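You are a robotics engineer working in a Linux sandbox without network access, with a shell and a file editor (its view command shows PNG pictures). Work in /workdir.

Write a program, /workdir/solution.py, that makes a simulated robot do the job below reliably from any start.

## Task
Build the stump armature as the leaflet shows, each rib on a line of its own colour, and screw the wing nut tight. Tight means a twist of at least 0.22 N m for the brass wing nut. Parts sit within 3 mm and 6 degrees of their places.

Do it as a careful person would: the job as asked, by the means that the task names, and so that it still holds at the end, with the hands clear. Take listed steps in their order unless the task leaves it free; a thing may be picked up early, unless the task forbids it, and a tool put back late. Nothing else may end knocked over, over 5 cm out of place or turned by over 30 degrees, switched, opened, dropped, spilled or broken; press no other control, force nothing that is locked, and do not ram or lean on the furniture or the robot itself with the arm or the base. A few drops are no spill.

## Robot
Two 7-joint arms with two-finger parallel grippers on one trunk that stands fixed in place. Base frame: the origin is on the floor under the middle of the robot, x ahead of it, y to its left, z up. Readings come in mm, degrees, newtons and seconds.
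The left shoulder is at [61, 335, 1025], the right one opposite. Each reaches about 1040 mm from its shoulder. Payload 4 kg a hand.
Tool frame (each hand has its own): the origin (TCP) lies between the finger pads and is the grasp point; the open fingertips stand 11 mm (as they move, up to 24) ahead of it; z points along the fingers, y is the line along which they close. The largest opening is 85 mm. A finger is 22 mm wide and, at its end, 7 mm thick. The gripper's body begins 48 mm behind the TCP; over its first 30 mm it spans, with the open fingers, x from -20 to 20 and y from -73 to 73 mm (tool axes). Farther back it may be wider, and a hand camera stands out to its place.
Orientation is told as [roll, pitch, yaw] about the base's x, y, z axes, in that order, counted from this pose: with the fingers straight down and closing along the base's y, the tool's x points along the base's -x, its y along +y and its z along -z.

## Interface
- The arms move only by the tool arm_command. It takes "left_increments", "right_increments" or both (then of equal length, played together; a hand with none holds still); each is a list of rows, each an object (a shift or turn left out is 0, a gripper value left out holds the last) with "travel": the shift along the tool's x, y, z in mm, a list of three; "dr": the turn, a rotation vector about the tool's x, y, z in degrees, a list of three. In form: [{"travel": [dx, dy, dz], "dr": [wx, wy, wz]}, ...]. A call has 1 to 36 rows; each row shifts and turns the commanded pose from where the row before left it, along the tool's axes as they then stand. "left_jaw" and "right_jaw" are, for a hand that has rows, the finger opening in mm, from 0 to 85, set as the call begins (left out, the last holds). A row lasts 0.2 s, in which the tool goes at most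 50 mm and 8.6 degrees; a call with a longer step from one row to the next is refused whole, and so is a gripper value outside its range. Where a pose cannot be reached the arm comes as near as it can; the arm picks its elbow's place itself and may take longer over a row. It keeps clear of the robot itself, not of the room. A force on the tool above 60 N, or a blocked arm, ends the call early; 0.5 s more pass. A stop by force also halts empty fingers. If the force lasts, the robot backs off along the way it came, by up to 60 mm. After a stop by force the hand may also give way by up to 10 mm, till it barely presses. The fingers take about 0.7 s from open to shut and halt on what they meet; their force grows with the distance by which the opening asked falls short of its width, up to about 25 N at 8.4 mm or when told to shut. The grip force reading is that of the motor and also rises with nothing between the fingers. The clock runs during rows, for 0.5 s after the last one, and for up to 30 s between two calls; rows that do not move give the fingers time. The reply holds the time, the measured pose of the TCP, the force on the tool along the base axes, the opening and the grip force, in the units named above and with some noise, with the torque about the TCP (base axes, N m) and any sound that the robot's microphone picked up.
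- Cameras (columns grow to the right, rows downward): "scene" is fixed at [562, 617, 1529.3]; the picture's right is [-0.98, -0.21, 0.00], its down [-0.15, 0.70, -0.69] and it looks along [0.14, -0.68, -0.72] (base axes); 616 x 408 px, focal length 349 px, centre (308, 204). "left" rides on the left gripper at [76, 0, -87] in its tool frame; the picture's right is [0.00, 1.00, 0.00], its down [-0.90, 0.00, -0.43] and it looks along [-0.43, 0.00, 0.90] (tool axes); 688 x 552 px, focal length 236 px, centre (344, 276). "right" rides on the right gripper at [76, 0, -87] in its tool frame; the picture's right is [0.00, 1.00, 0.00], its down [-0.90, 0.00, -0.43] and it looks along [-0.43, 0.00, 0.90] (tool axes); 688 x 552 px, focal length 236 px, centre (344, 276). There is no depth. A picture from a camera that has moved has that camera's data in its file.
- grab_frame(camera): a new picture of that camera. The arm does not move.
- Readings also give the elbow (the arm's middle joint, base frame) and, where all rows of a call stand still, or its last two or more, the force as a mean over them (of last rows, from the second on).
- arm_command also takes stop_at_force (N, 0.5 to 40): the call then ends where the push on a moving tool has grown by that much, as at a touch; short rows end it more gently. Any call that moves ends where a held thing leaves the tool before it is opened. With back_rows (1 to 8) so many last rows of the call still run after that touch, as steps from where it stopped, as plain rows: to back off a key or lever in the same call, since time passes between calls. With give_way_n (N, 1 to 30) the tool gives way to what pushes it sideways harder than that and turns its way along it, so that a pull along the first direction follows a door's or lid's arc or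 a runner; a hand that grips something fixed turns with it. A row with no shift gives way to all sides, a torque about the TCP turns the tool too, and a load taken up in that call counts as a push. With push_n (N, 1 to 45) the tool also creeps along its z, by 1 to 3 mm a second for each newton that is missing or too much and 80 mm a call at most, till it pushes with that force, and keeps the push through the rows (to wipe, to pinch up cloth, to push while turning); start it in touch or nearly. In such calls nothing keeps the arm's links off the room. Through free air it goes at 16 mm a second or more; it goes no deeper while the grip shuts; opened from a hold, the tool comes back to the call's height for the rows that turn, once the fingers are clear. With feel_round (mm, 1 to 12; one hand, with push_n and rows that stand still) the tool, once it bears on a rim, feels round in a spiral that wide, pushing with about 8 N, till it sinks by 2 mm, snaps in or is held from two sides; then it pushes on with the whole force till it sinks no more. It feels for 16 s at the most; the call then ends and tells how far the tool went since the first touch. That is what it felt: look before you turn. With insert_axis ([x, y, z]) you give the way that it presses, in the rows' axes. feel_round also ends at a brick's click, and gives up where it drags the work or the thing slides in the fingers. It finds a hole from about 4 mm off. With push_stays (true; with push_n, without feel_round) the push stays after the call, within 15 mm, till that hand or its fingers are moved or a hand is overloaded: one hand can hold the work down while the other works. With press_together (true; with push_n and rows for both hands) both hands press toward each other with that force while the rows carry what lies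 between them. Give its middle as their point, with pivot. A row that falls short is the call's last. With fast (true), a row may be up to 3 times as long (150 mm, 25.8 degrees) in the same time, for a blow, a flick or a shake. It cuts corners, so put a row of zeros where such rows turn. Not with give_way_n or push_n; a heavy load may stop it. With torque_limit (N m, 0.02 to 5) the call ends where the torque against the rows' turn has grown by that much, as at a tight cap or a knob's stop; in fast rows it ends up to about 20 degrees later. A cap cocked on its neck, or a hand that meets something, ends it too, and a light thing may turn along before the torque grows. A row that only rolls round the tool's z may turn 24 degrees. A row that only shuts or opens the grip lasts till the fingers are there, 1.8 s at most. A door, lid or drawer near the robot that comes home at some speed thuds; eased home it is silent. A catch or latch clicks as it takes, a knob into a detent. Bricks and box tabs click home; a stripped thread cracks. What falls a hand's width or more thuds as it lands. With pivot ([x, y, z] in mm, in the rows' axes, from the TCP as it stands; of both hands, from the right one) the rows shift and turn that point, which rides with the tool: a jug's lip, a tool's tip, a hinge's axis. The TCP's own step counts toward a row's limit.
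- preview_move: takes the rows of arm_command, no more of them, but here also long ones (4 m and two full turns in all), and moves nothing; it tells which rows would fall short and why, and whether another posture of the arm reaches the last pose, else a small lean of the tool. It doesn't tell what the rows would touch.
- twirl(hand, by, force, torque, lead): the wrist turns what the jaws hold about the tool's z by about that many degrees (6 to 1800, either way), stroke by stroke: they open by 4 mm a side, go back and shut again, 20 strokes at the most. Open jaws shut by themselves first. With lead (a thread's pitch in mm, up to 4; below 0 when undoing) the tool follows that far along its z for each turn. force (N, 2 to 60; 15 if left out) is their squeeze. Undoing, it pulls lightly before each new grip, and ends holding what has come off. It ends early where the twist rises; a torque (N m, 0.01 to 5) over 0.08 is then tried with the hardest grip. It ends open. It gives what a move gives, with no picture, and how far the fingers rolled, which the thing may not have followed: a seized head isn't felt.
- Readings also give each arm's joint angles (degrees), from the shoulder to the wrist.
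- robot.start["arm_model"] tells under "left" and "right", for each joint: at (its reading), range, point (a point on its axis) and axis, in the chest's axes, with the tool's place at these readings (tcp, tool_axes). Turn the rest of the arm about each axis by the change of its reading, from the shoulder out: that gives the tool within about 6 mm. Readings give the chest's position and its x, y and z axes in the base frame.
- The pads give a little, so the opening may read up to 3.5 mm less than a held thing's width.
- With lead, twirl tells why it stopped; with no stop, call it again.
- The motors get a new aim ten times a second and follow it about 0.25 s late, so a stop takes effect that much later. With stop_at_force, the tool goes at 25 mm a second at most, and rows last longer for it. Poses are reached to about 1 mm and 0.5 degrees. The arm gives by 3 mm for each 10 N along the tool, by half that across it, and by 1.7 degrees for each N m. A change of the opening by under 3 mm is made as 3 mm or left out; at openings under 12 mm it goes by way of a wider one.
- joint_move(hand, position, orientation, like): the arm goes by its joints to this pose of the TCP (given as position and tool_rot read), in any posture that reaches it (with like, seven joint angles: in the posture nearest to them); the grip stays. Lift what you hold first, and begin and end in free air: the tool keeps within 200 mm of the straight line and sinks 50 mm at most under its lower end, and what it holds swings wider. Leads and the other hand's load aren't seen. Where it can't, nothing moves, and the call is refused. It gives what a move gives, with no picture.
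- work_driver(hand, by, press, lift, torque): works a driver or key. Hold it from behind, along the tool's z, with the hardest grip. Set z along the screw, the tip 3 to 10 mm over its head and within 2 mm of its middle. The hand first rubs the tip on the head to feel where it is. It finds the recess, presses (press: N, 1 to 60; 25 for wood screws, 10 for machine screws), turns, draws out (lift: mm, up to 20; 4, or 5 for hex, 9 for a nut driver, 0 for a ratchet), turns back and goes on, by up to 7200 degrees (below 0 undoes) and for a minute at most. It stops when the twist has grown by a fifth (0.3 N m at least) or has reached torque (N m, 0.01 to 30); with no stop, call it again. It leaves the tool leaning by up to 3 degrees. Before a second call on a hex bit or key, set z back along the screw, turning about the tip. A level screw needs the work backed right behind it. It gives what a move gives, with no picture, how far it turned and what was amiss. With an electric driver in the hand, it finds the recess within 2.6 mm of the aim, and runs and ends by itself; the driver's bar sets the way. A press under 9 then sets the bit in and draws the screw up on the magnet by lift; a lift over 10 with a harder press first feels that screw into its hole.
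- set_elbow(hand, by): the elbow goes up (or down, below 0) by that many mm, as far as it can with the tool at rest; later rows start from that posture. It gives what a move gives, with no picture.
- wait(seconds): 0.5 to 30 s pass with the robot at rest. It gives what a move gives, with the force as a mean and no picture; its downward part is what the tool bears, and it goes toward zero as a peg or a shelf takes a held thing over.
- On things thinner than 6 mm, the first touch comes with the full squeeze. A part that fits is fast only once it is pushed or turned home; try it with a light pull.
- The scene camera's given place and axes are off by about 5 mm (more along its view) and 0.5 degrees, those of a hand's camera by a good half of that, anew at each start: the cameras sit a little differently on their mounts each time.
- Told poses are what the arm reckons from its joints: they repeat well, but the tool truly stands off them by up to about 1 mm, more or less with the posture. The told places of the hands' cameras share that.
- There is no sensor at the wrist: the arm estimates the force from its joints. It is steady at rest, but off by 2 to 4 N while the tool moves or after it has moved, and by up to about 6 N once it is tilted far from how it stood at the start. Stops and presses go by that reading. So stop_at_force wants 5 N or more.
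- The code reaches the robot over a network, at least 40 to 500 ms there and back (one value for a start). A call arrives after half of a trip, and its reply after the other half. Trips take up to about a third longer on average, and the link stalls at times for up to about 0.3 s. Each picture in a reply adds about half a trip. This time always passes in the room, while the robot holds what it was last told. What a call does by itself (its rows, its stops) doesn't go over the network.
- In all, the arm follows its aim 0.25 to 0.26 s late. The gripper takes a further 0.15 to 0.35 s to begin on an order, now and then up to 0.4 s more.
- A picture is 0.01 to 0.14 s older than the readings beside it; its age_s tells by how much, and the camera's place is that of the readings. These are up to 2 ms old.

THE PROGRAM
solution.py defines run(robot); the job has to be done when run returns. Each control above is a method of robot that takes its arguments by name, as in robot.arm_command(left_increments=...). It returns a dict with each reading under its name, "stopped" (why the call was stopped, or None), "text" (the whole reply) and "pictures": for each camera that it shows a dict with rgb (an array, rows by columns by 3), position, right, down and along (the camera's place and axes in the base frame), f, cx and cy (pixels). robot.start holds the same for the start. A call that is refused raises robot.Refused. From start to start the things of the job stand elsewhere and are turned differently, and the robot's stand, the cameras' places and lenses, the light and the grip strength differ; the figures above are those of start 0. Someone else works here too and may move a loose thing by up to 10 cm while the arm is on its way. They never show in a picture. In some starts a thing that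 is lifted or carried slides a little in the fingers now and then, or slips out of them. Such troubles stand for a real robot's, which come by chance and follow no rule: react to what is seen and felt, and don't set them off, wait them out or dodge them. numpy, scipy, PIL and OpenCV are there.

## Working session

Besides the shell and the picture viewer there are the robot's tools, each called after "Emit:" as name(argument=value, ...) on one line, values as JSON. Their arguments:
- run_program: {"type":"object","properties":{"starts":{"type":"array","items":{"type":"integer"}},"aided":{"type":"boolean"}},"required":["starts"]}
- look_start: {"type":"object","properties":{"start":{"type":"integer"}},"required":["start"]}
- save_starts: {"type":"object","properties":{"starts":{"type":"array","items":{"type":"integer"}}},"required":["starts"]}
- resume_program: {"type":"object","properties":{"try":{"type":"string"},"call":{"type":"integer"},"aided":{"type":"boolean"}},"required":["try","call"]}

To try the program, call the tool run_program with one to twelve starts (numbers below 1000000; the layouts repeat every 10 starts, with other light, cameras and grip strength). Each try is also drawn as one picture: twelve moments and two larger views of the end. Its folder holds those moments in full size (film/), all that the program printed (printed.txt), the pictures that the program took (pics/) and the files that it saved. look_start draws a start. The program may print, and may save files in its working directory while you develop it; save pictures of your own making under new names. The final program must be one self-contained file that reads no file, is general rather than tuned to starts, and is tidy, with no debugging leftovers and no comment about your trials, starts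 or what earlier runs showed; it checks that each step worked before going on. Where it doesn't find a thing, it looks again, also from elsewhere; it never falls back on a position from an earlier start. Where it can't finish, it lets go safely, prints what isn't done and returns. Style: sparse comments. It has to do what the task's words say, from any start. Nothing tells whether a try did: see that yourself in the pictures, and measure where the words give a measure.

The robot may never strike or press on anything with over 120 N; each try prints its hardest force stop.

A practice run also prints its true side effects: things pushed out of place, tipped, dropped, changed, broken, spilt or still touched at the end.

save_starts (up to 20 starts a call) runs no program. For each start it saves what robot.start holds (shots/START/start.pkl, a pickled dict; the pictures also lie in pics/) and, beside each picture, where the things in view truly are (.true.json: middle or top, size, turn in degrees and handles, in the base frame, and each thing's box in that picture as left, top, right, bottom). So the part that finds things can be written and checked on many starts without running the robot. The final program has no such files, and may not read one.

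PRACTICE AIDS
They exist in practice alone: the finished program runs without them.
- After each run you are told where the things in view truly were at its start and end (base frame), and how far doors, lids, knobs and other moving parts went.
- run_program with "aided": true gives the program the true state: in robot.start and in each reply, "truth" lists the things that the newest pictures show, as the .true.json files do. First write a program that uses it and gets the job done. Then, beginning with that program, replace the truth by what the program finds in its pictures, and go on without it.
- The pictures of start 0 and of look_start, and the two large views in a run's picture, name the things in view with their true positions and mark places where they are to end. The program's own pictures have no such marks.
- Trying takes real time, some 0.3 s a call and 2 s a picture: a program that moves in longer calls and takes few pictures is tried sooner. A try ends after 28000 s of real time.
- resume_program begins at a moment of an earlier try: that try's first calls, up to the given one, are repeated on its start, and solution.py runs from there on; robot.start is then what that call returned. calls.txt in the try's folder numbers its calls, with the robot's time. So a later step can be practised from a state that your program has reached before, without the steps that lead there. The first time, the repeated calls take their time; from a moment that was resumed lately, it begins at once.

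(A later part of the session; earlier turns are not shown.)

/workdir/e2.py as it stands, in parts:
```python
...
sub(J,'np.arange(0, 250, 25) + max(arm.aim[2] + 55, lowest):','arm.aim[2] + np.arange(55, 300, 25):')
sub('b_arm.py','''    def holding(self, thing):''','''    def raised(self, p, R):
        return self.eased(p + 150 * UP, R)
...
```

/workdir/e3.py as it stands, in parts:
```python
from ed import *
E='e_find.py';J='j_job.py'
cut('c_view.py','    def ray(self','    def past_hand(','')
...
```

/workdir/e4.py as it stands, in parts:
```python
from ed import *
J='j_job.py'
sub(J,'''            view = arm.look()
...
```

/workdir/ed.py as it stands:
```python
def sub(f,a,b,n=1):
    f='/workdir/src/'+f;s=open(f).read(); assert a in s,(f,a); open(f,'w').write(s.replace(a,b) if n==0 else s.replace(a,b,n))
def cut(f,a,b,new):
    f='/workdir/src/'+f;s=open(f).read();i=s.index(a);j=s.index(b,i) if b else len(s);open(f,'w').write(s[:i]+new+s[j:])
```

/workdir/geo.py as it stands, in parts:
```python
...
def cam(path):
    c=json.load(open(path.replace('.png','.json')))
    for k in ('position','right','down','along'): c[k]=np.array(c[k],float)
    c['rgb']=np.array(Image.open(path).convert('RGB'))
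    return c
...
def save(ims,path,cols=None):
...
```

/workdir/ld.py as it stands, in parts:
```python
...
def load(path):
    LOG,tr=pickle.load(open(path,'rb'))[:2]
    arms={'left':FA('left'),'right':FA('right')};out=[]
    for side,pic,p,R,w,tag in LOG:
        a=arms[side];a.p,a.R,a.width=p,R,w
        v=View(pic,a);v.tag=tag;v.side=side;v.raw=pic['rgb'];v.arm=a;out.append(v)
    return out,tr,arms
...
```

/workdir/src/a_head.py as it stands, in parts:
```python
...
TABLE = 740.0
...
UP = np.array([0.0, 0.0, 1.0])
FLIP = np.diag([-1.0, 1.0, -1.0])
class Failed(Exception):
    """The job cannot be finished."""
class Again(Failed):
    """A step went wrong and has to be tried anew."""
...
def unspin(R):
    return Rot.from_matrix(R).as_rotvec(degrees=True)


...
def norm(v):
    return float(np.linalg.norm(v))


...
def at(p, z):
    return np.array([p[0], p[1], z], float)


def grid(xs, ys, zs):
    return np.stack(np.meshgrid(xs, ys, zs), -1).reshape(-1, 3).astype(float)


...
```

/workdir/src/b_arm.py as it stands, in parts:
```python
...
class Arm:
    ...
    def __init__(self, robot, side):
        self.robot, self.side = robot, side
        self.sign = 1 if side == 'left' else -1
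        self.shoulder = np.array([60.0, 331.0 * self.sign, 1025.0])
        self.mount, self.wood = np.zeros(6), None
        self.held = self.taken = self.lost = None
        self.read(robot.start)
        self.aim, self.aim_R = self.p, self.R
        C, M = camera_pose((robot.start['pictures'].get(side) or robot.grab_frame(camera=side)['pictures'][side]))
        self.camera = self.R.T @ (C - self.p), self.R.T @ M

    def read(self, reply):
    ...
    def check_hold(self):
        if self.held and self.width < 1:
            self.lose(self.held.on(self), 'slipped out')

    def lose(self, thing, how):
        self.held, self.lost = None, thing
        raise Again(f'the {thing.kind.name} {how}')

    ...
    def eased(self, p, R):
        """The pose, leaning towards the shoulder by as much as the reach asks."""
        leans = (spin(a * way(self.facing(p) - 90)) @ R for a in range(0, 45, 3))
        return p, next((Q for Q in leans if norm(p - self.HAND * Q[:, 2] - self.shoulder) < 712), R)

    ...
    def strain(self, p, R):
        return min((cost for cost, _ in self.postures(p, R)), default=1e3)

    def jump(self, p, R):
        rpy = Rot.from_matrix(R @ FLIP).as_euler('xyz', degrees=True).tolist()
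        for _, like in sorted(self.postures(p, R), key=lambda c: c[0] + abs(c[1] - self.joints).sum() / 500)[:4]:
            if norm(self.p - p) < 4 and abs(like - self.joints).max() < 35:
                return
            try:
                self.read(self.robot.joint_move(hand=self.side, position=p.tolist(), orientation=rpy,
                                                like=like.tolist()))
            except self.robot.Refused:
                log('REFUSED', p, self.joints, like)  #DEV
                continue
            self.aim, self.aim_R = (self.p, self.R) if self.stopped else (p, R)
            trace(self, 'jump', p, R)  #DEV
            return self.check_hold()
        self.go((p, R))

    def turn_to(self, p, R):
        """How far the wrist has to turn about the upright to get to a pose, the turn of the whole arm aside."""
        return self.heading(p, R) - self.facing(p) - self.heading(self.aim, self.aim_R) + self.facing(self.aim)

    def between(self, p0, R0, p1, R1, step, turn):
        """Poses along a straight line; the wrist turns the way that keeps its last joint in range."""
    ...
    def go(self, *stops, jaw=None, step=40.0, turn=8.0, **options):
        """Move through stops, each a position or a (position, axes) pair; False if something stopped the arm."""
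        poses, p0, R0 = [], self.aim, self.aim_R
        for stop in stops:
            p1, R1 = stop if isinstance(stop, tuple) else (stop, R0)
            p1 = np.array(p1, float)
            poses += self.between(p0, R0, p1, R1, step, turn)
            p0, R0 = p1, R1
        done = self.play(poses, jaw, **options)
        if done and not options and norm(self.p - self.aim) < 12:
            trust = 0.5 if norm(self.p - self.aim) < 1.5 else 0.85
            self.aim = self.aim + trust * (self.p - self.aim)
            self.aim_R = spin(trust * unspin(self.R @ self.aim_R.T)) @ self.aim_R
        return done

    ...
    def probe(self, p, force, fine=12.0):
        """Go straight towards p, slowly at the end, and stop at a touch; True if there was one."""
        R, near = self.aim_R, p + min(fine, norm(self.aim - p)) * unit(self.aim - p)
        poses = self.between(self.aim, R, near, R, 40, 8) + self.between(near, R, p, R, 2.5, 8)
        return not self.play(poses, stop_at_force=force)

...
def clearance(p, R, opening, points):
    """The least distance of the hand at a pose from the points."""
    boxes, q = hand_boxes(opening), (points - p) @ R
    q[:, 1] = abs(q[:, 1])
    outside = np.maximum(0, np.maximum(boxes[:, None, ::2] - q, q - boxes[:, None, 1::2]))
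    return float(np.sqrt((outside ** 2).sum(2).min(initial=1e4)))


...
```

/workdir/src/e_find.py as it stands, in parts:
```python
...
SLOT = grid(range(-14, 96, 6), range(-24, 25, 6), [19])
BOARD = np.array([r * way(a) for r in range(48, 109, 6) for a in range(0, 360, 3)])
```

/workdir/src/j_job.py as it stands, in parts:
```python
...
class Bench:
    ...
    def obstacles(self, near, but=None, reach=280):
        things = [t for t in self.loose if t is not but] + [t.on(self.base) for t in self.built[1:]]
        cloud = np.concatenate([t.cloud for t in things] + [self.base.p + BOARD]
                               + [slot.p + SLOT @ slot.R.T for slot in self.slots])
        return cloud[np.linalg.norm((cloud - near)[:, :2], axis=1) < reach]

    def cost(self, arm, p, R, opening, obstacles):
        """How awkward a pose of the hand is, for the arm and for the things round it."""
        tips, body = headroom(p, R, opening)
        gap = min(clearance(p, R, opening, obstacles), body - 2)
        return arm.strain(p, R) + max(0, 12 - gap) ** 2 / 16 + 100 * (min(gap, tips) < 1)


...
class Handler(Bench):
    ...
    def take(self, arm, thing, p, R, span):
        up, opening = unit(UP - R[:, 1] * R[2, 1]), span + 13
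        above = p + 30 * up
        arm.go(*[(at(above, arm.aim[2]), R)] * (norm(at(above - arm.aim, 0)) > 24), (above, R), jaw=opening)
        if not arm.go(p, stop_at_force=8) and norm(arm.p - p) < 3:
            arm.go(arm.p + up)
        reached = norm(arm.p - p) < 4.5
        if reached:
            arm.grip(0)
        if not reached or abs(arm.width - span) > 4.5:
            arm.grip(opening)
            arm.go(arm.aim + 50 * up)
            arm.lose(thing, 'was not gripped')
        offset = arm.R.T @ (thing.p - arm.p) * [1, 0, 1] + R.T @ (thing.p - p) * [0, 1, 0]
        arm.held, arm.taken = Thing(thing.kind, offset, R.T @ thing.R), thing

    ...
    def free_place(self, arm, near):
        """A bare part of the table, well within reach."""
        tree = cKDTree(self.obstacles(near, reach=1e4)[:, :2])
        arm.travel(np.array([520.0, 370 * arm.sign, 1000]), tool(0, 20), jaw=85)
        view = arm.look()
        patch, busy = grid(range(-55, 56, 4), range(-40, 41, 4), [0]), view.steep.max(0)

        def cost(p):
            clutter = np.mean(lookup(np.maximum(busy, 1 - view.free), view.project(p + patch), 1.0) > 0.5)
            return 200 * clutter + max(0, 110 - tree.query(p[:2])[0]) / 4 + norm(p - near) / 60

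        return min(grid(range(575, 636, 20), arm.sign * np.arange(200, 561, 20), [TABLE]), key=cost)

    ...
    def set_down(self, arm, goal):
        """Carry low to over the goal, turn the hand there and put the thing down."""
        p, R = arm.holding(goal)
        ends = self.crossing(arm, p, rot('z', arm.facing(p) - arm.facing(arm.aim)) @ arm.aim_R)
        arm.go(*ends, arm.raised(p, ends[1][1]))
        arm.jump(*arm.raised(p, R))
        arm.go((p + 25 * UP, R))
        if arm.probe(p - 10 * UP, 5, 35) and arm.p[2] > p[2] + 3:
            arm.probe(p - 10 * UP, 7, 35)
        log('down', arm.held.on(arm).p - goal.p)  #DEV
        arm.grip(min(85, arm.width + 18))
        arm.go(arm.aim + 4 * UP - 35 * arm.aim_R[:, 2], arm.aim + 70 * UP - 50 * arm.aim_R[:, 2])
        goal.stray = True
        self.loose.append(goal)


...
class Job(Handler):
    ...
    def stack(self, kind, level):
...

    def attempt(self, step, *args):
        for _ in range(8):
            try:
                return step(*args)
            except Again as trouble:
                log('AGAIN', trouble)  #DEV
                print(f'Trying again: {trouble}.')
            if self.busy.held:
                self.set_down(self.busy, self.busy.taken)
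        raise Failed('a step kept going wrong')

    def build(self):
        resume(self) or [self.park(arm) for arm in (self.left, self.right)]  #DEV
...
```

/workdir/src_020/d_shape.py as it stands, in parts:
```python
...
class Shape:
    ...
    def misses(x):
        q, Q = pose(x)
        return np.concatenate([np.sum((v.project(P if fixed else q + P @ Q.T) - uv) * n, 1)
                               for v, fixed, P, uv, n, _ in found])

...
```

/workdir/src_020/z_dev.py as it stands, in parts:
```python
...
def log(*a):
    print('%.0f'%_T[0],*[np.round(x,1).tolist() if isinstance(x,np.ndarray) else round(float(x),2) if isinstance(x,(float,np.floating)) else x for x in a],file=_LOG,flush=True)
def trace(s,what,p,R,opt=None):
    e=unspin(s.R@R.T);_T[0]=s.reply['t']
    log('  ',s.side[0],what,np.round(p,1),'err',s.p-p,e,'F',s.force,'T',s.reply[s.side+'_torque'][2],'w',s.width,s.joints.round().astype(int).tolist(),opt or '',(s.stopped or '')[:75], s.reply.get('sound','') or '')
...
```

View /workdir/start0/pics/000_scene.png

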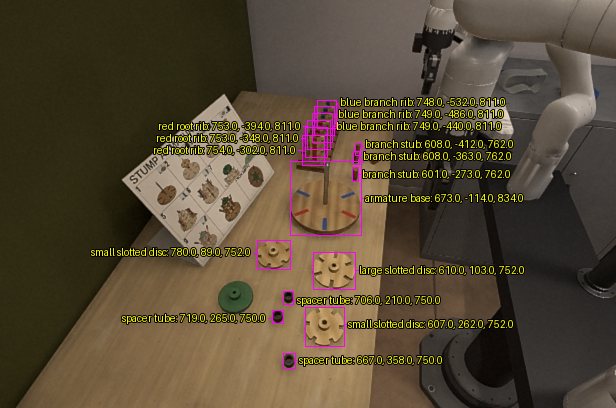

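```bash
cd /workdir; cat ed.py ld.py t31.py t29.py lg.sh tr.sh; ls shots; python3 - <<'E'
import json,glob
for s in range(10):
    fs=glob.glob(f'shots/{s}/pics/*scene*.true.json')
    if not fs: continue
    T=json.load(open(fs[0]))
    T=T if isinstance(T,list) else T.get('things',T)
    if s==0: print(T[0])
    print(s,[(t['name'][:10],[round(x) for x in t.get('centre',t.get('top',[]))]) for t in T if not any(k in t['name'] for k in ('rib','disc','spacer','stub'))])
E
```

```text
def sub(f,a,b,n=1):
    f='/workdir/src/'+f;s=open(f).read(); assert a in s,(f,a); open(f,'w').write(s.replace(a,b) if n==0 else s.replace(a,b,n))
def cut(f,a,b,new):
    f='/workdir/src/'+f;s=open(f).read();i=s.index(a);j=s.index(b,i) if b else len(s);open(f,'w').write(s[:i]+new+s[j:])
from dv import *
import glob as _g
for _f in sorted(_g.glob('/workdir/src/[a-y]_*.py')): exec(compile(open(_f).read(),_f,'exec'))
class FA:
    def __init__(s,side): s.side=side;s.mount=np.zeros(6);s.wood=None
def load(path):
    LOG,tr=pickle.load(open(path,'rb'))[:2]
    arms={'left':FA('left'),'right':FA('right')};out=[]
    for side,pic,p,R,w,tag in LOG:
        a=arms[side];a.p,a.R,a.width=p,R,w
        v=View(pic,a);v.tag=tag;v.side=side;v.raw=pic['rgb'];v.arm=a;out.append(v)
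    return out,tr,arms
S6=[10,11,12,13,14,15,16,18]
def T(tr,name): return [t for t in tr if name in t['name']]
def pick(vs,side,tag): return [v for v in vs if v.side==side and v.tag.startswith(tag)]
def u8(x,lo,hi): return (np.clip((x-lo)/(hi-lo),0,1)*255).astype(np.uint8)
def overlay(v,items,half=None,sc=4,c=None,size=None):
    c=items[0][1]+items[0][2]@items[0][0].points.mean(0) if c is None else c
    uv=v.project(c);half=half or 50
    x0,y0=np.round(uv-half).astype(int)
    if size: sc=size/(2*half)
    M=np.array([[sc,0,-x0*sc+(sc-1)/2],[0,sc,-y0*sc+(sc-1)/2]])
    im=cv2.warpAffine(u8(np.clip(v.rgb,0,9)**.7,0,1.35),M,(int(2*half*sc),)*2,flags=cv2.INTER_CUBIC)
    for sh,p,R in items:
        P,_=sh.edges(v,p,R)
        if len(P)==0: continue
        for q in v.project(p+P@R.T)@M[:,:2].T+M[:,2]: cv2.circle(im,tuple(np.round(q).astype(int).tolist()),1,(0,255,0),-1)
    return im
def loadc(s):
    vs,tr,arms=load('runs/006_start%d/log.pkl'%s)
    B=T(tr,'base')[0];b=at(B['centre'],764)
    for side in ('left','right'):
        V=pick(vs,side,'base')+pick(vs,side,'survey')[:1]
        p,R,q=fit(LINES,V,b,rot('z',B['yaw']),[30,30,0,0,0,30],(8,5,3,2),arm=arms[side])
        p,R,q=fit(LINES,V,p,R,[30,30,2,0,0,30],(8,6,4,3,2,2),arm=arms[side],pads=True)
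        for v in vs:
            if v.side==side: v.remount(arms[side].mount);v.free=v.past_hand(v.free.shape)
        arms[side].base=p,R,q
    return vs,tr,arms
def loadrun(run):
    import geo,os
    d=glob.glob('/workdir/runs/%s*'%run)[0]
    meta=pickle.load(open(d+'/views.pkl','rb'))
    files=[f for f in sorted(glob.glob(d+'/pics/*.png'),key=lambda f:int(os.path.basename(f).split('_')[0])) if not os.path.basename(f).startswith('000') and 'scene' not in f][-len(meta):]
    st=pickle.load(open(d+'/state.pkl','rb')) if os.path.exists(d+'/state.pkl') else {}
    class L:
        def __len__(s): return len(meta)
        def __getitem__(s,i):
            side,p,R,w,mount,wood,t=meta[i][:7]
            a=FA(side);a.p,a.R,a.width,a.mount,a.wood=p,R,w,st[side][0] if side in st else mount,wood
            if side in st: a.base,a.yaw=st[side][2:4]
            pic=geo.cam(files[i]);v=View(pic,a);v.raw=pic['rgb'];v.arm=a;v.side=side;v.t=t;v.n=i;v.file=files[i];return v
    return L()
def log(*a): pass
def show(*a,**k): pass
from ld import *
import time
L=loadrun('020_start46')
kind=RED_RIB
kind.rests=[ON_EDGE,ON_EDGE.T,rot('y',-90),rot('y',98)]
ims=[]
for ids,place in (((90,91,92),(574,-321)),((93,94,95),(600,-300)),((96,97,98),(780,-300))):
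    V=[L[i] for i in ids];t0=time.time()
    x0,*rest=around(place,170)
    G=glimpse(V,kind,(max(x0,495),*rest));t1=time.time()
    for g in G:
        s,t=pin_down(V,g)
        print(ids,np.round(g.middle),round(g.lean),np.round(g.R[2],1),'->',np.round(t.middle),round(t.lean),np.round(t.R[2],1),round(s,2))
        if s>.6: ims.append(overlay(V[1],[(kind.shape,t.p,t.R)],half=70,size=400)[:400,:400])
    print(t1-t0,time.time()-t1)
Image.fromarray(np.hstack([np.pad(r,((0,400-r.shape[0]),(0,400-r.shape[1]),(0,0))) for r in ims[:5]])).save('v/a.jpg')
"""t29.py RUN:t[:x,y,z] ... : crops of the last views before those times"""
from ld import *
rows=[]
for a in sys.argv[1:]:
    run,t,c,*n=a.split(':');L=loadrun(run);meta=pickle.load(open('runs/%s/views.pkl'%run,'rb'));c=np.array(eval(c),float)
    for i in [i for i in range(len(L)) if meta[i][6]<=float(t)+.6][-int(n[0] if n else 3):]:
        v=L[i];rows.append(lab(overlay(v,[],c=c,half=int(min(260,110*v.f/max(60,(c-v.C)@v.M[:,2]))),size=400),'%s %d t%d'%(run[-2:],i,meta[i][6]))[:400,:400])
rows=[np.pad(r,((0,400-r.shape[0]),(0,400-r.shape[1]),(0,0))) for r in rows];rows+=[rows[0]*0]*(-len(rows)%4)
Image.fromarray(np.vstack([np.hstack(rows[i:i+4]) for i in range(0,len(rows),4)])).save('v/a.jpg',quality=90)
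#!/bin/sh
# lg.sh RUN : the events of a run
grep -E 'STEP|DROP|AGAIN|HUNTED|stand up|close|^[0-9]+ down|REFUSED|Error|Failed|60 N|blocked|over the limit' runs/$1/log.txt | awk '/STEP/{s=$0;next}{if(s)print s;s="";print}' | sed 's/\.[0-9]*\([],)]\)/\1/g; s/err.* F / F /' | cut -c1-${2:-170}
#!/bin/sh
# tr.sh RUN t0 t1 : compact trace
awk -v a=$2 -v b=$3 '$1>=a && $1<=b' runs/$1/log.txt | python3 -c "
import sys,re
for l in sys.stdin:
    l=re.sub(r'-?\d+\.\d+',lambda m:('%.0f' if abs(float(m[0]))>20 else '%.1f')%float(m[0]) if abs(float(m[0]))>1.5 or ' play ' not in l else '%.0f'%float(m[0]),l).replace(', ',',').replace('-0,','0,').replace('-0]','0]').replace('[0,0,0]','0').replace('(right hand): ','').replace('(left hand): ','').replace('stopped in row','STOP').replace('the force on the tool','F')
    print(re.sub(' +',' ',l).strip()[:${4:-190}])"
0
1
2
3
4
5
6
7
8
9
{'name': 'armature base', 'centre': [673.0, -114.0, 834.0], 'size': [216.0, 216.0, 189.0], 'yaw': -81.0, 'tilt': 0, 'foot_top_z': [740.0, 929.0], 'box': [290, 161, 361, 235]}
0 [('armature b', [673, -114, 834])]
1 [('armature b', [655, -108, 834])]
2 [('armature b', [683, -105, 834])]
3 [('armature b', [636, -103, 834])]
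4 [('armature b', [693, -113, 834])]
5 [('armature b', [647, -116, 834])]
6 [('armature b', [636, -107, 834])]
7 [('armature b', [661, -98, 834])]
8 [('armature b', [692, -126, 834])]
9 [('armature b', [646, -99, 834])]
```

```bash
cd /workdir; cat geo.py | head -60; python3 - <<'E'
import sys;sys.path.insert(0,'.')
import geo,glob,numpy as np,cv2
from PIL import Image
ims=[]
for s in range(10):
    f=glob.glob(f'shots/{s}/pics/*scene*.png')[0]
    c=geo.cam(f)
    xs=np.arange(1250,450,-2.5);ys=np.arange(900,-900,-2.5)
    P=np.stack([*np.meshgrid(xs,ys,indexing='ij'),np.full((len(xs),len(ys)),740.)],-1)
    M=np.array([c[k] for k in('right','down','along')]).T
    q=(P-np.array(c['position']))@M
    uv=(np.array([c['cx'],c['cy']])-.5+c['f']*q[...,:2]/q[...,2:]).astype(np.float32)
    im=cv2.remap(np.asarray(c['rgb']),uv,None,cv2.INTER_LINEAR)
    im=np.clip(im*1.4,0,255).astype(np.uint8)
    for y in range(-800,801,200): cv2.putText(im,str(y),(int((900-y)/2.5)-10,316),0,.35,(0,255,255),1)
    for x in range(500,1201,200): cv2.putText(im,str(x),(0,int((1250-x)/2.5)),0,.35,(0,255,255),1)
    cv2.putText(im,str(s),(40,20),0,.7,(255,255,0),2)
    ims.append(im)
Image.fromarray(np.vstack([np.hstack(ims[i:i+2]) for i in range(0,10,2)])).save('v/a.jpg',quality=90)
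E
```

```text
import numpy as np, json, pickle
from PIL import Image
def cam(path):
    c=json.load(open(path.replace('.png','.json')))
    for k in ('position','right','down','along'): c[k]=np.array(c[k],float)
    c['rgb']=np.array(Image.open(path).convert('RGB'))
    return c
def ray(c,u,v):
    d=c['along']+c['right']*(u-c['cx'])/c['f']+c['down']*(v-c['cy'])/c['f']
    return d/np.linalg.norm(d)
def onz(c,u,v,z):
    d=ray(c,u,v); return c['position']+d*(z-c['position'][2])/d[2]
def proj(c,P):
    q=np.asarray(P,float)-c['position']
    w=q@c['along']
    return np.stack([c['cx']+c['f']*(q@c['right'])/w,c['cy']+c['f']*(q@c['down'])/w],-1)
def tri(obs):
    A=np.zeros((3,3));b=np.zeros(3)
    for c,u,v in obs:
        d=ray(c,u,v);M=np.eye(3)-np.outer(d,d);A+=M;b+=M@c['position']
    return np.linalg.solve(A,b)
import cv2
def plane_view(c,O,ex,ey,w,h,s):
    # w,h in mm, s px/mm; image centre = O, right = ex, down = ey
    u=(np.arange(int(w*s))+.5)/s-w/2;v=(np.arange(int(h*s))+.5)/s-h/2
    P=np.array(O,float)+u[None,:,None]*np.array(ex,float)+v[:,None,None]*np.array(ey,float)
    q=(proj(c,P)-0.5).astype(np.float32)
    return cv2.remap(c['rgb'],q[...,0],q[...,1],cv2.INTER_CUBIC)
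def grid(im,w,h,s,step=10,o=(0,0),sg=(1,1)):
    im=im.copy();ov=im.copy()
    for k in range(-100,101):
        x=int(round((k*step+w/2)*s));y=int(round((k*step+h/2)*s))
        cv2.line(ov,(x,0),(x,im.shape[0]),(0,255,255),1);cv2.line(ov,(0,y),(im.shape[1],y),(0,255,255),1)
    im=cv2.addWeighted(im,.7,ov,.3,0)
    for k in range(-100,101):
        x=int(round((k*step+w/2)*s));y=int(round((k*step+h/2)*s))
        cv2.putText(im,str(round(o[0]+sg[0]*k*step)),(x+1,10),0,.35,(255,255,0),1);cv2.putText(im,str(round(o[1]+sg[1]*k*step)),(1,y-1),0,.35,(255,255,0),1)
    return im
def top(c,x,y,z,w,s,step=10):
    return grid(plane_view(c,[x,y,z],[0,1,0],[1,0,0],w,w,s),w,w,s,step,(y,x))
def save(ims,path,cols=None):
    cols=cols or len(ims)
    h=max(i.shape[0] for i in ims);w=max(i.shape[1] for i in ims)
    W=np.zeros((h*((len(ims)+cols-1)//cols),w*cols,3),np.uint8)
    for k,i in enumerate(ims):
        if i.ndim==2:i=np.stack([i]*3,-1)
        W[h*(k//cols):h*(k//cols)+i.shape[0],w*(k%cols):w*(k%cols)+i.shape[1]]=i
    Image.fromarray(W).save(path)
```

View /workdir/v/a.jpg

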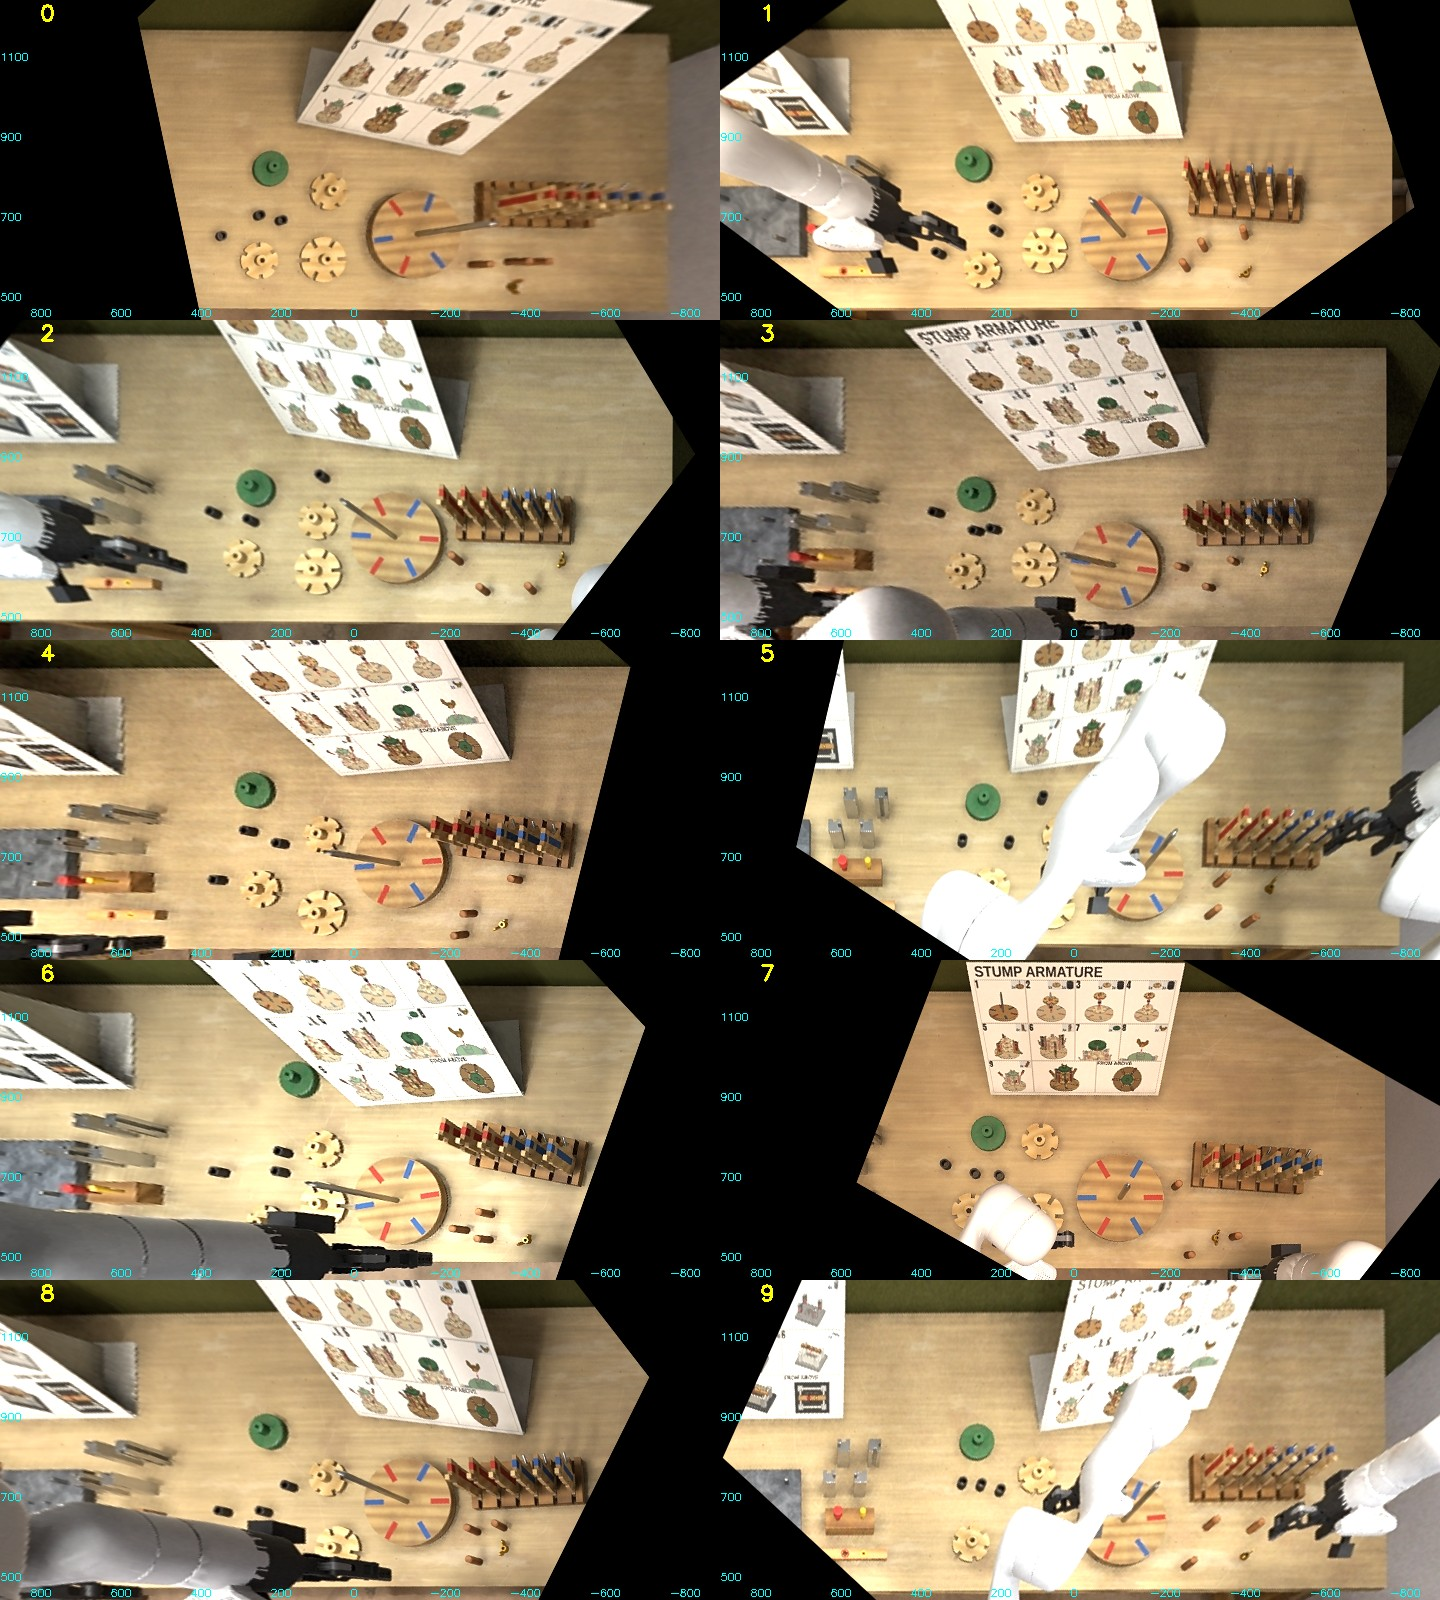

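```bash
cd /workdir; ls runs | tail -30 | tr '\n' ' '; for s in 60 65 69; do echo == $s; grep -n REFUSED runs/023_start$s/log.txt | cut -c1-200 | head -4; done; grep -i -m3 -A1 'refus' runs/023_start60/calls.txt | cut -c1-400; t=$(grep -m1 REFUSED runs/023_start60/log.txt | cut -d' ' -f1); ./tr.sh 023_start60 $((t-12)) $((t+30)) 220
```

```text
017_start25 017_start26 017_start27 018_start20 018_start27 019_start30 019_start33 020_start41 020_start44 020_start45 020_start46 021_start41 022_start50 022_start51 022_start52 022_start53 022_start54 022_start55 022_start56 022_start57 022_start58 022_start59 023_start60 023_start62 023_start63 023_start64 023_start65 023_start67 023_start68 023_start69 == 60
380:588 REFUSED [556.8, -306.7, 988.9] [9.1, 30.3, -4.3, 78.6, 17.4, 75.5, -108.4] [37.0, 47.9, -0.0, 91.3, 64.6, 91.6, 37.6]
381:588 REFUSED [556.8, -306.7, 988.9] [9.1, 30.3, -4.3, 78.6, 17.4, 75.5, -108.4] [48.9, 49.5, 19.8, 91.3, 55.4, 81.1, 43.7]
382:588 REFUSED [556.8, -306.7, 988.9] [9.1, 30.3, -4.3, 78.6, 17.4, 75.5, -108.4] [59.0, 53.9, 38.1, 91.3, 44.7, 71.7, 51.7]
383:588 REFUSED [556.8, -306.7, 988.9] [9.1, 30.3, -4.3, 78.6, 17.4, 75.5, -108.4] [25.1, 49.5, -19.8, 91.3, 72.9, 102.9, 33.2]
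== 65
248:374 REFUSED [596.2, -553.0, 914.8] [8.9, 38.7, 15.5, 98.0, 54.7, 43.5, 83.7] [-40.2, 49.5, 0.0, 65.8, -35.5, 78.8, -62.3]
249:374 REFUSED [596.2, -553.0, 914.8] [8.9, 38.7, 15.5, 98.0, 54.7, 43.5, 83.7] [-49.1, 50.6, -19.0, 65.8, -21.7, 74.3, -70.7]
250:374 REFUSED [596.2, -553.0, 914.8] [8.9, 38.7, 15.5, 98.0, 54.7, 43.5, 83.7] [-31.2, 50.6, 19.0, 65.8, -48.3, 85.0, -55.3]
251:374 REFUSED [596.2, -553.0, 914.8] [8.9, 38.7, 15.5, 98.0, 54.7, 43.5, 83.7] [-56.8, 53.9, -37.1, 65.8, -7.2, 72.0, -80.0]
== 69
276:430 REFUSED [614.6, -535.1, 915.5] [15.5, 34.5, 28.4, 109.1, 64.5, 18.5, 73.1] [-40.7, 54.5, -0.0, 61.0, -42.1, 84.7, -58.8]
277:430 REFUSED [614.6, -535.1, 915.5] [15.5, 34.5, 28.4, 109.1, 64.5, 18.5, 73.1] [-48.5, 55.5, -18.0, 61.0, -28.9, 79.6, -65.9]
278:430 REFUSED [614.6, -535.1, 915.5] [15.5, 34.5, 28.4, 109.1, 64.5, 18.5, 73.1] [-32.8, 55.5, 18.0, 61.0, -54.6, 91.1, -53.1]
279:430 REFUSED [614.6, -535.1, 915.5] [15.5, 34.5, 28.4, 109.1, 64.5, 18.5, 73.1] [-55.4, 58.4, -35.3, 61.0, -14.9, 76.4, -74.2]
577 r jump [600,-514,1050] err [0.1,-1.0,-0.1] [0.1,-0.1,0.0] F [-0.5,-0.2,2.8] T -0.1 w 85 [-10,39,3,51,13,92,-100]
578 r play [600,-514,975] err 0 0 F [1.7,0,1] T -0 w 58 [-10,41,2,62,14,80,-103]
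580 r play [600,-514,807] err 0 0 F [-1,0,2.4] T -0 w 58 [-10,51,3,75,15,58,-109]
580 close [0.3,1.0,-0.2] 0.8
581 r play [601,-513,792] err 0 0 F [0,3.0,1.9] T 0 w 58 [-9,52,3,76,15,56,-109]
583 r play [601,-513,762] err [0,0,-1] 0 F [0,-1,2.1] T 0 w 58 [-9,55,4,77,15,52,-110] {'stop_at_force': 8}
585 r play [601,-513,762] err [-1,0,0] 0 F [1,0,3.2] T -0 w 48 [-9,55,4,76,15,53,-110]
588 r play [557,-307,989] err [0,0,-1] 0 F [1,-1,1.8] T -0 w 48 [9,30,-4,79,17,76,-108]
588 REFUSED [557,-307,989] [9.1,30,-4.3,79,17.4,76,-108] [37,48,-0.0,91,65,92,38]
588 REFUSED [557,-307,989] [9.1,30,-4.3,79,17.4,76,-108] [49,50,19.8,91,55,81,44]
588 REFUSED [557,-307,989] [9.1,30,-4.3,79,17.4,76,-108] [59,54,38,91,45,72,52]
588 REFUSED [557,-307,989] [9.1,30,-4.3,79,17.4,76,-108] [25,50,-19.8,91,73,103,33]
594 r play [557,-307,989] err 0 [42,-27,-92] F [1,-2.2,2.5] T -0 w 48 [3,54,-3,39,5,117,5]
596 r play [557,-307,864] err [47,23,24] [25,-16.1,-48] F [-3.2,-12.4,23] T -1 w 48 [28,69,22,39,17,107,36]
598 r play [557,-307,829] err [48,23,59] [26,-16.5,-47] F [-1,0,3.4] T 0 w 48 [28,68,22,40,16,105,36] {'stop_at_force': 5} STOP 4 F changed by as much as
599 r play [557,-307,829] err [47,23,57] [0,-1,0] F [-1,1,2.8] T 0 w 48 [28,67,22,42,16,104,35] {'stop_at_force': 7} STOP 1 F changed by as much as
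599 down [80,74,48]
600 r play [604,-284,886] err [0,0,1] 0 F [-1,1,5.5] T -0 w 67 [28,68,22,41,16,105,36]
602 r play [619,-250,990] err [-3.2,-6.7,-51] [-1,1,0] F [0,1,1] T -0 w 67 [30,72,40,24,3,118,45]
602 fetch blue rib [540,-330,740] 16.2 -34
605 r play [572,-321,975] err [-3.0,-7.3,-49] [-1,1,0] F [0,0,3.3] T -0 w 50 [22,29,34,98,-26,50,39]
608 r jump [572,-321,975] err [0.1,-0.3,0.5] [0.2,0.2,-0.2] F [0.5,-0.9,1.0] T -0.1 w 50 [-2,23,0,92,-4,54,20]
609 r play [572,-321,910] err [1,0,0] 0 F [0,-1,3.5] T 0 w 50 [-2,28,-1,98,-5,43,21]
609 AGAIN the blue rib is not where it was
611 r play [430,-323,972] err 0 0 F [1,1,2.3] T -0 w 85 [2,5,2,117,0,45,1]
613 r play [557,-240,972] err [0,1,0] 0 F [0,-1,1.8] T -0 w 85 [11,22,0,94,3,52,-12]
615 r play [561,-400,972] err 0 0 F [-1,1,4.0] T -0 w 85 [-9,22,0,94,-3,52,12]
615 glimpse blue rib [603,-371,766] 90 0.5
615 glimpse blue rib [593,-382,744] 90 0.3
615 pinned blue rib [604,-372,760] 83 1.4
615 pinned blue rib [604,-372,760] 83 1.4
615 pinned blue rib [604,-372,760] 83 1.4
```

```bash
cd /workdir; ./tr.sh 023_start69 515 540 230; grep -h -o 'stopped in row.*' runs/02[23]*/log.txt | sed 's/[0-9]\+/N/g' | sort | uniq -c | sort -rn | head; grep -h 'left the tool\|held thing' runs/02[23]*/log.txt | sed 's/.* w \([0-9.]*\) .*/\1/' | tr '\n' ' '
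```

```text
517 r play [554,-324,977] err [-1,0,0] 0 F [2.3,1.6,-1.6] T -0 w 48 [-27,25,-28,93,0,55,51]
521 r jump [554,-324,977] err [0.4,-0.8,-0.4] [0.0,0.2,0.0] F [1.2,-0.1,-4.4] T 0.0 w 48 [35,49,0,92,64,91,36]
523 r play [554,-324,852] err [0,-1,-1] 0 F [-1,0,-1.7] T 0 w 23 [35,63,1,90,64,85,25] STOP 4 the held thing left the tool; the commanded
523 AGAIN the arm met something on its way
526 r play [573,-516,915] err [0,1,0] 0 F [2.4,-1,-4.9] T -0 w 0 [16,59,8,82,62,84,39]
527 r play [573,-516,915] err [0,1,0] 0 F [2.7,-1,-4.8] T -0 w 20.0 [16,59,8,82,62,84,39]
529 r play [573,-516,1060] err [-1,0,0] 0 F [2.1,-1,-3.1] T -0 w 20.0 [17,46,9,80,63,91,54]
533 r jump [500,-380,1060] err [0.5,0.0,-0.7] [-0.1,-0.2,-0.1] F [1.4,-1.4,-1.1] T -0.0 w 20.0 [-6,11,1,92,-2,66,8]
    106 stopped in row N (right hand): the force on the tool changed by as much as  
     49 stopped in row N (right hand): the force on the tool changed by as much as 
     31 stopped in row N (left hand): the force on the tool changed by as much as  
     20 stopped in row N (left hand): the force on the tool changed by as much as w 
     19 stopped in row N (right hand): the torque grew by the amount asked; the co 
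     13 stopped in row N (right hand): the torque grew by the amount asked; the com 
      4 stopped in row N (left hand): the held thing left the tool; the commanded p 
      2 stopped in row N (left hand): it sank and bears again, or is held from two  
      1 stopped in row N (right hand): the held thing left the tool; the commanded  
      1 stopped in row N (right hand): the arm was blocked (upper arm on something 
0.0 0.0 0.0 0.0 22.8 
```

```bash
cd /workdir; grep -l 'upper arm' runs/02[23]*/log.txt; f=$(grep -l 'upper arm' runs/02[23]*/log.txt|head -1); t=$(grep -m1 'upper arm' $f | cut -d' ' -f1); ./tr.sh $(basename $(dirname $f)) $((t-14)) $((t+10)) 230;  ./tr.sh 023_start69 495 517 200
```

```text
runs/023_start65/log.txt
753 r play [600,-399,978] err [-1,0,0] 0 F [0,0,-1] T -0 w 48 [-18,37,-4,69,-13,77,-77]
753 REFUSED [600,-399,978] [-17.7,37,-3.6,69,-13.1,77,-77] [-43,62,-17.1,62,-49,98,126]
753 REFUSED [600,-399,978] [-17.7,37,-3.6,69,-13.1,77,-77] [-50,65,-34,62,-37,92,120]
753 REFUSED [600,-399,978] [-17.7,37,-3.6,69,-13.1,77,-77] [-55,69,-49,62,-25,88,112]
753 REFUSED [600,-399,978] [-17.7,37,-3.6,69,-13.1,77,-77] [-35,61,-0.0,62,-60,106,132]
762 r play [600,-399,978] err [-1,0,0] 0 F [-1,1,-1.6] T -0 w 48 [-60,88,-91,61,14,85,87]
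763 r play [600,-399,853] err 0 0 F [-2.2,2,-2.0] T -0 w 48 [-60,99,-86,59,20,84,96]
766 r play [600,-399,818] err [2.6,-4.6,22] [-1.7,-1,0] F [-1.6,-1,-1] T -1 w 48 [-59,99,-86,58,21,83,98] {'stop_at_force': 5} STOP 12 the arm was blocked (upper arm on something
769 r play [600,-399,818] err [3.7,-3.9,15.3] [-1,0,0] F [-2.2,-1,-1] T -0 w 48 [-59,99,-85,58,21,83,99] {'stop_at_force': 7} STOP 11 F changed by as much as
769 down [5.7,-7.7,4.0]
771 r play [603,-402,833] err [-1,0,1] 0 F [0,-1,0] T -0 w 67 [-59,99,-85,58,21,83,98]
772 r play [599,-450,918] err [-1,0,-2.7] [1,1,0] F [-1,-1,-1.7] T -0 w 67 [-60,92,-87,52,16,92,95]
772 fetch blue rib [579,-377,740] -5.0 -31
774 r play [598,-450,1050] err 0 0 F [-1.8,-1,-2] T -0 w 67 [-59,81,-91,48,10,97,86]
505 r play [520,-370,1000] err [0,-1,-1] 0 F [1,-1,0] T 0 w 85 [-14,11,-9,107,0,42,5]
505 stand up red rib [600,-520,745] 90 cost 6.2 [573,-516,762] [0.2,0.1,-1.0] [0.8,0.5,0.3] to [537,-349,740] 14.0 0.0
508 r play [573,-516,975] err 0 0 F [1.7,-1,-1] T 0 w 58 [-40,31,-21,83,-1,59,52]
509 r play [573,-516,808] err [1,0,0] 0 F [1,-1,1] T -0 w 58 [-38,44,-18,95,1,33,53]
509 close [-0.3,0.4,-0.1] 0.9
510 r play [572,-516,792] err [1,0,1] 0 F [2.1,0,-1.6] T 0 w 58 [-38,45,-18,96,2,31,53]
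512 r play [572,-516,762] err 0 0 F [-1,1,0] T 0 w 58 [-38,48,-18,96,2,28,53] {'stop_at_force': 8}
514 r play [572,-516,762] err [0,0,2.0] 0 F [-1,3.2,3.4] T -0 w 48 [-38,48,-18,96,2,28,54]
517 r play [554,-324,977] err [-1,0,0] 0 F [2.3,1.6,-1.6] T -0 w 48 [-27,25,-28,93,0,55,51]
```

```bash
cd /workdir; cp -r src src_023; python3 - <<'E'
from ed import *
sub('b_arm.py',"if self.held and self.width < 1:","if self.held and (self.width < 1 or 'left the tool' in (self.stopped or '')):")
sub('b_arm.py',"        self.held = self.taken = self.lost = None\n","        self.held = self.taken = self.lost = None\n        self.misses = []\n")
cut('b_arm.py',"    def jump(","    def turn_to",'''    def jump(self, p, R, halvings=2):
        """Go by the joints to the best posture for a pose; where that is refused, by way of the pose halfway."""
        rpy = Rot.from_matrix(R @ FLIP).as_euler('xyz', degrees=True).tolist()
        postures = sorted(self.postures(p, R), key=lambda c: c[0] + abs(c[1] - self.joints).sum() / 500)
        for _, like in postures[:4]:
            if norm(self.p - p) < 4 and abs(like - self.joints).max() < 35:
                return
            try:
                self.read(self.robot.joint_move(hand=self.side, position=p.tolist(), orientation=rpy,
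                                                like=like.tolist()))
            except self.robot.Refused as why:  #DEV
#FIN            except self.robot.Refused:
                log('REFUSED', p, self.joints, like, str(why)[:200])  #DEV
                continue
            self.aim, self.aim_R = (self.p, self.R) if self.stopped else (p, R)
            trace(self, 'jump', p, R)  #DEV
            return self.check_hold()
        if not (postures and halvings):
            return self.go((p, R))
        poses = self.between(self.aim, self.aim_R, p, R, 40, 8)
        halfway, Q = poses[len(poses) // 2]
        self.jump(*self.eased(at(halfway, max(halfway[2], 1000)), Q), halvings - 1)
        self.jump(p, R, halvings - 1)

''')
sub('b_arm.py','''"""Move through stops, each a position or a (position, axes) pair; False if something stopped the arm."""''','''"""Move through stops, each a position or a (position, axes) pair; False if a touch asked for ended it."""''')
sub('e_find.py',"BOARD = np.array(","SHELF = grid(range(490, 900, 20), [485], range(750, 855, 20))\nWALL = grid(range(300, 1000, 35), [-780], range(750, 1250, 35))\nBOARD = np.array(")
sub('j_job.py',"+ [self.base.p + BOARD]\n","+ [self.base.p + BOARD, SHELF]\n")
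cut('j_job.py',"        gap = min(clearance(p, R, opening, obstacles), body - 2)","\n\n# ---",'''        gap = min(clearance(p, R, opening, np.concatenate([obstacles, WALL])), body - 2)
        missed = sum(norm(p - q) < 15 and norm(unspin(R @ Q.T)) < 25 for q, Q in arm.misses)
        return arm.strain(p, R) + max(0, 12 - gap) ** 2 / 16 + 100 * (min(gap, tips) < 1) + 60 * missed
''')
sub('j_job.py',"""            arm.go(arm.aim + 50 * up)
            arm.lose(thing, 'was not gripped')""","""            arm.go(arm.aim + 50 * up)
            arm.misses.append((p, R))
            arm.lose(thing, 'was not gripped')""")
sub('j_job.py',"arm.sign * np.arange(200, 561, 20), [TABLE])","range(*{'left': (200, 401, 20), 'right': (-560, -199, 20)}[arm.side]), [TABLE])")
sub('j_job.py',"""        arm.go((p + 25 * UP, R))
        if arm.probe(p - 10""","""        arm.go((p + 25 * UP, R))
        if norm(arm.p - p) > 35 or norm(unspin(arm.R @ R.T)) > 8:
            arm.misses.append((p, R))
            raise Again('the hand did not get to where it was to let go')
        if arm.probe(p - 10""")
cut('j_job.py',"    def attempt(","    def build",'''    def attempt(self, step, *args):
        for _ in range(8):
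            try:
                if self.busy.held:
                    self.set_down(self.busy, self.busy.taken)
                return step(*args)
            except Again as trouble:
                log('AGAIN', trouble)  #DEV
                print(f'Trying again: {trouble}.')
        raise Failed('a step kept going wrong')

''')
E
for s in 62 64 68; do echo == $s; ./lg.sh 023_start$s 130 | tail -6;  grep -n 'pinned\|glimpse' runs/023_start$s/log.txt | tail -40 | head -14 | cut -c1-90; done
```

```text
== 62
338 STEP 8
362 DROP red rib 15 [742, -138, 808]
363 AGAIN the red rib slipped out
570 HUNTED red rib None None truth [(739, -364, 811), (850, -242, 764), (740, -318, 811)]
    raise Failed(f'a {kind.name} is missing')
<run_path>.Failed: a red rib is missing
258:370 glimpse red rib [712.3, -324.1, 805.5] 0.0 0.11
259:370 pinned red rib [815.2, -158.8, 902.3] 155.65 0.35
260:370 pinned red rib [844.2, -237.9, 779.3] 88.38 0.54
261:370 pinned red rib [744.1, -347.1, 833.7] 139.92 0.53
262:370 pinned red rib [749.3, -350.6, 830.8] 35.28 0.64
266:397 glimpse red rib [749.6, -318.7, 805.5] 0.0 0.28
267:397 glimpse red rib [736.2, -325.4, 827.5] 0.0 0.23
268:397 glimpse red rib [724.4, -303.2, 827.5] 0.0 0.12
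269:397 pinned red rib [745.2, -318.5, 807.9] 3.39 0.57
270:397 pinned red rib [744.3, -319.4, 847.8] 49.3 0.49
271:397 pinned red rib [734.9, -325.3, 854.8] 135.35 0.61
275:415 glimpse red rib [735.2, -324.3, 805.5] 0.0 0.26
276:415 glimpse red rib [722.5, -323.1, 827.5] 0.0 0.24
277:415 glimpse red rib [850.4, -246.7, 779.0] 90.0 0.18
== 64
556 STEP 9
569 DROP red rib 15 [753, -138, 808]
570 AGAIN the red rib slipped out
807 HUNTED red rib None None truth [(758, -369, 811), (859, -262, 764), (634, -85, 829)]
    raise Failed(f'a {kind.name} is missing')
<run_path>.Failed: a red rib is missing
398:636 glimpse red rib [860.1, -271.5, 779.0] 90.0 0.27
399:636 glimpse red rib [760.4, -368.6, 805.5] 0.0 0.22
400:636 glimpse red rib [740.5, -360.3, 827.5] 0.0 0.19
401:636 pinned red rib [858.2, -269.1, 776.7] 88.11 0.57
402:636 pinned red rib [757.9, -369.7, 811.5] 0.0 0.75
403:636 pinned red rib [748.5, -368.4, 818.9] 3.22 0.57
407:665 glimpse red rib [650.9, -92.8, 805.5] 0.0 0.27
408:665 glimpse red rib [670.5, -111.3, 805.5] 0.0 0.25
409:665 glimpse red rib [639.6, -82.5, 827.5] 0.0 0.23
410:665 glimpse red rib [683.6, -89.7, 805.5] 0.0 0.2
411:665 pinned red rib [649.9, -92.7, 809.0] 3.2 0.54
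412:665 pinned red rib [664.4, -90.7, 825.3] 4.43 0.53
413:665 pinned red rib [634.8, -84.8, 829.5] 0.0 0.6
414:665 pinned red rib [651.0, -87.7, 840.1] 178.13 0.47
== 68
356 STEP 8
382 DROP red rib 14 [735, -170, 810]
384 AGAIN the red rib slipped out
630 HUNTED red rib None None truth [(737, -350, 811), (739, -396, 811), (818, -306, 764)]
    raise Failed(f'a {kind.name} is missing')
<run_path>.Failed: a red rib is missing
289:442 pinned red rib [806.2, -301.0, 781.7] 123.83 0.5
293:451 glimpse red rib [716.3, -353.8, 827.5] 0.0 0.24
294:451 glimpse red rib [706.9, -403.8, 805.5] 0.0 0.2
295:451 glimpse red rib [742.8, -426.8, 779.0] 90.0 0.15
296:451 glimpse red rib [817.1, -311.1, 770.9] 98.0 0.15
297:451 glimpse red rib [739.9, -396.3, 827.5] 0.0 0.15
298:451 glimpse red rib [680.7, -462.4, 744.5] 90.0 0.12
299:451 pinned red rib [719.2, -354.3, 829.4] 3.19 0.67
300:451 pinned red rib [730.0, -411.6, 836.7] 28.94 0.56
301:451 pinned red rib [729.4, -421.8, 814.6] 153.25 0.54
302:451 pinned red rib [820.0, -305.6, 764.0] 104.42 0.85
306:487 pinned red rib [820.0, -305.7, 763.9] 104.32 0.8
313:506 glimpse red rib [822.1, -293.8, 770.9] 98.0 0.17
314:506 glimpse red rib [922.2, -193.0, 805.5] 0.0 0.17
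```

```bash
cd /workdir; python3 t29.py 023_start62:370:850,-242,764:3 023_start62:415:850,-242,764:3 023_start64:636:859,-262,764:3 023_start68:451:818,-306,764:3
```

```text
(no output)
```

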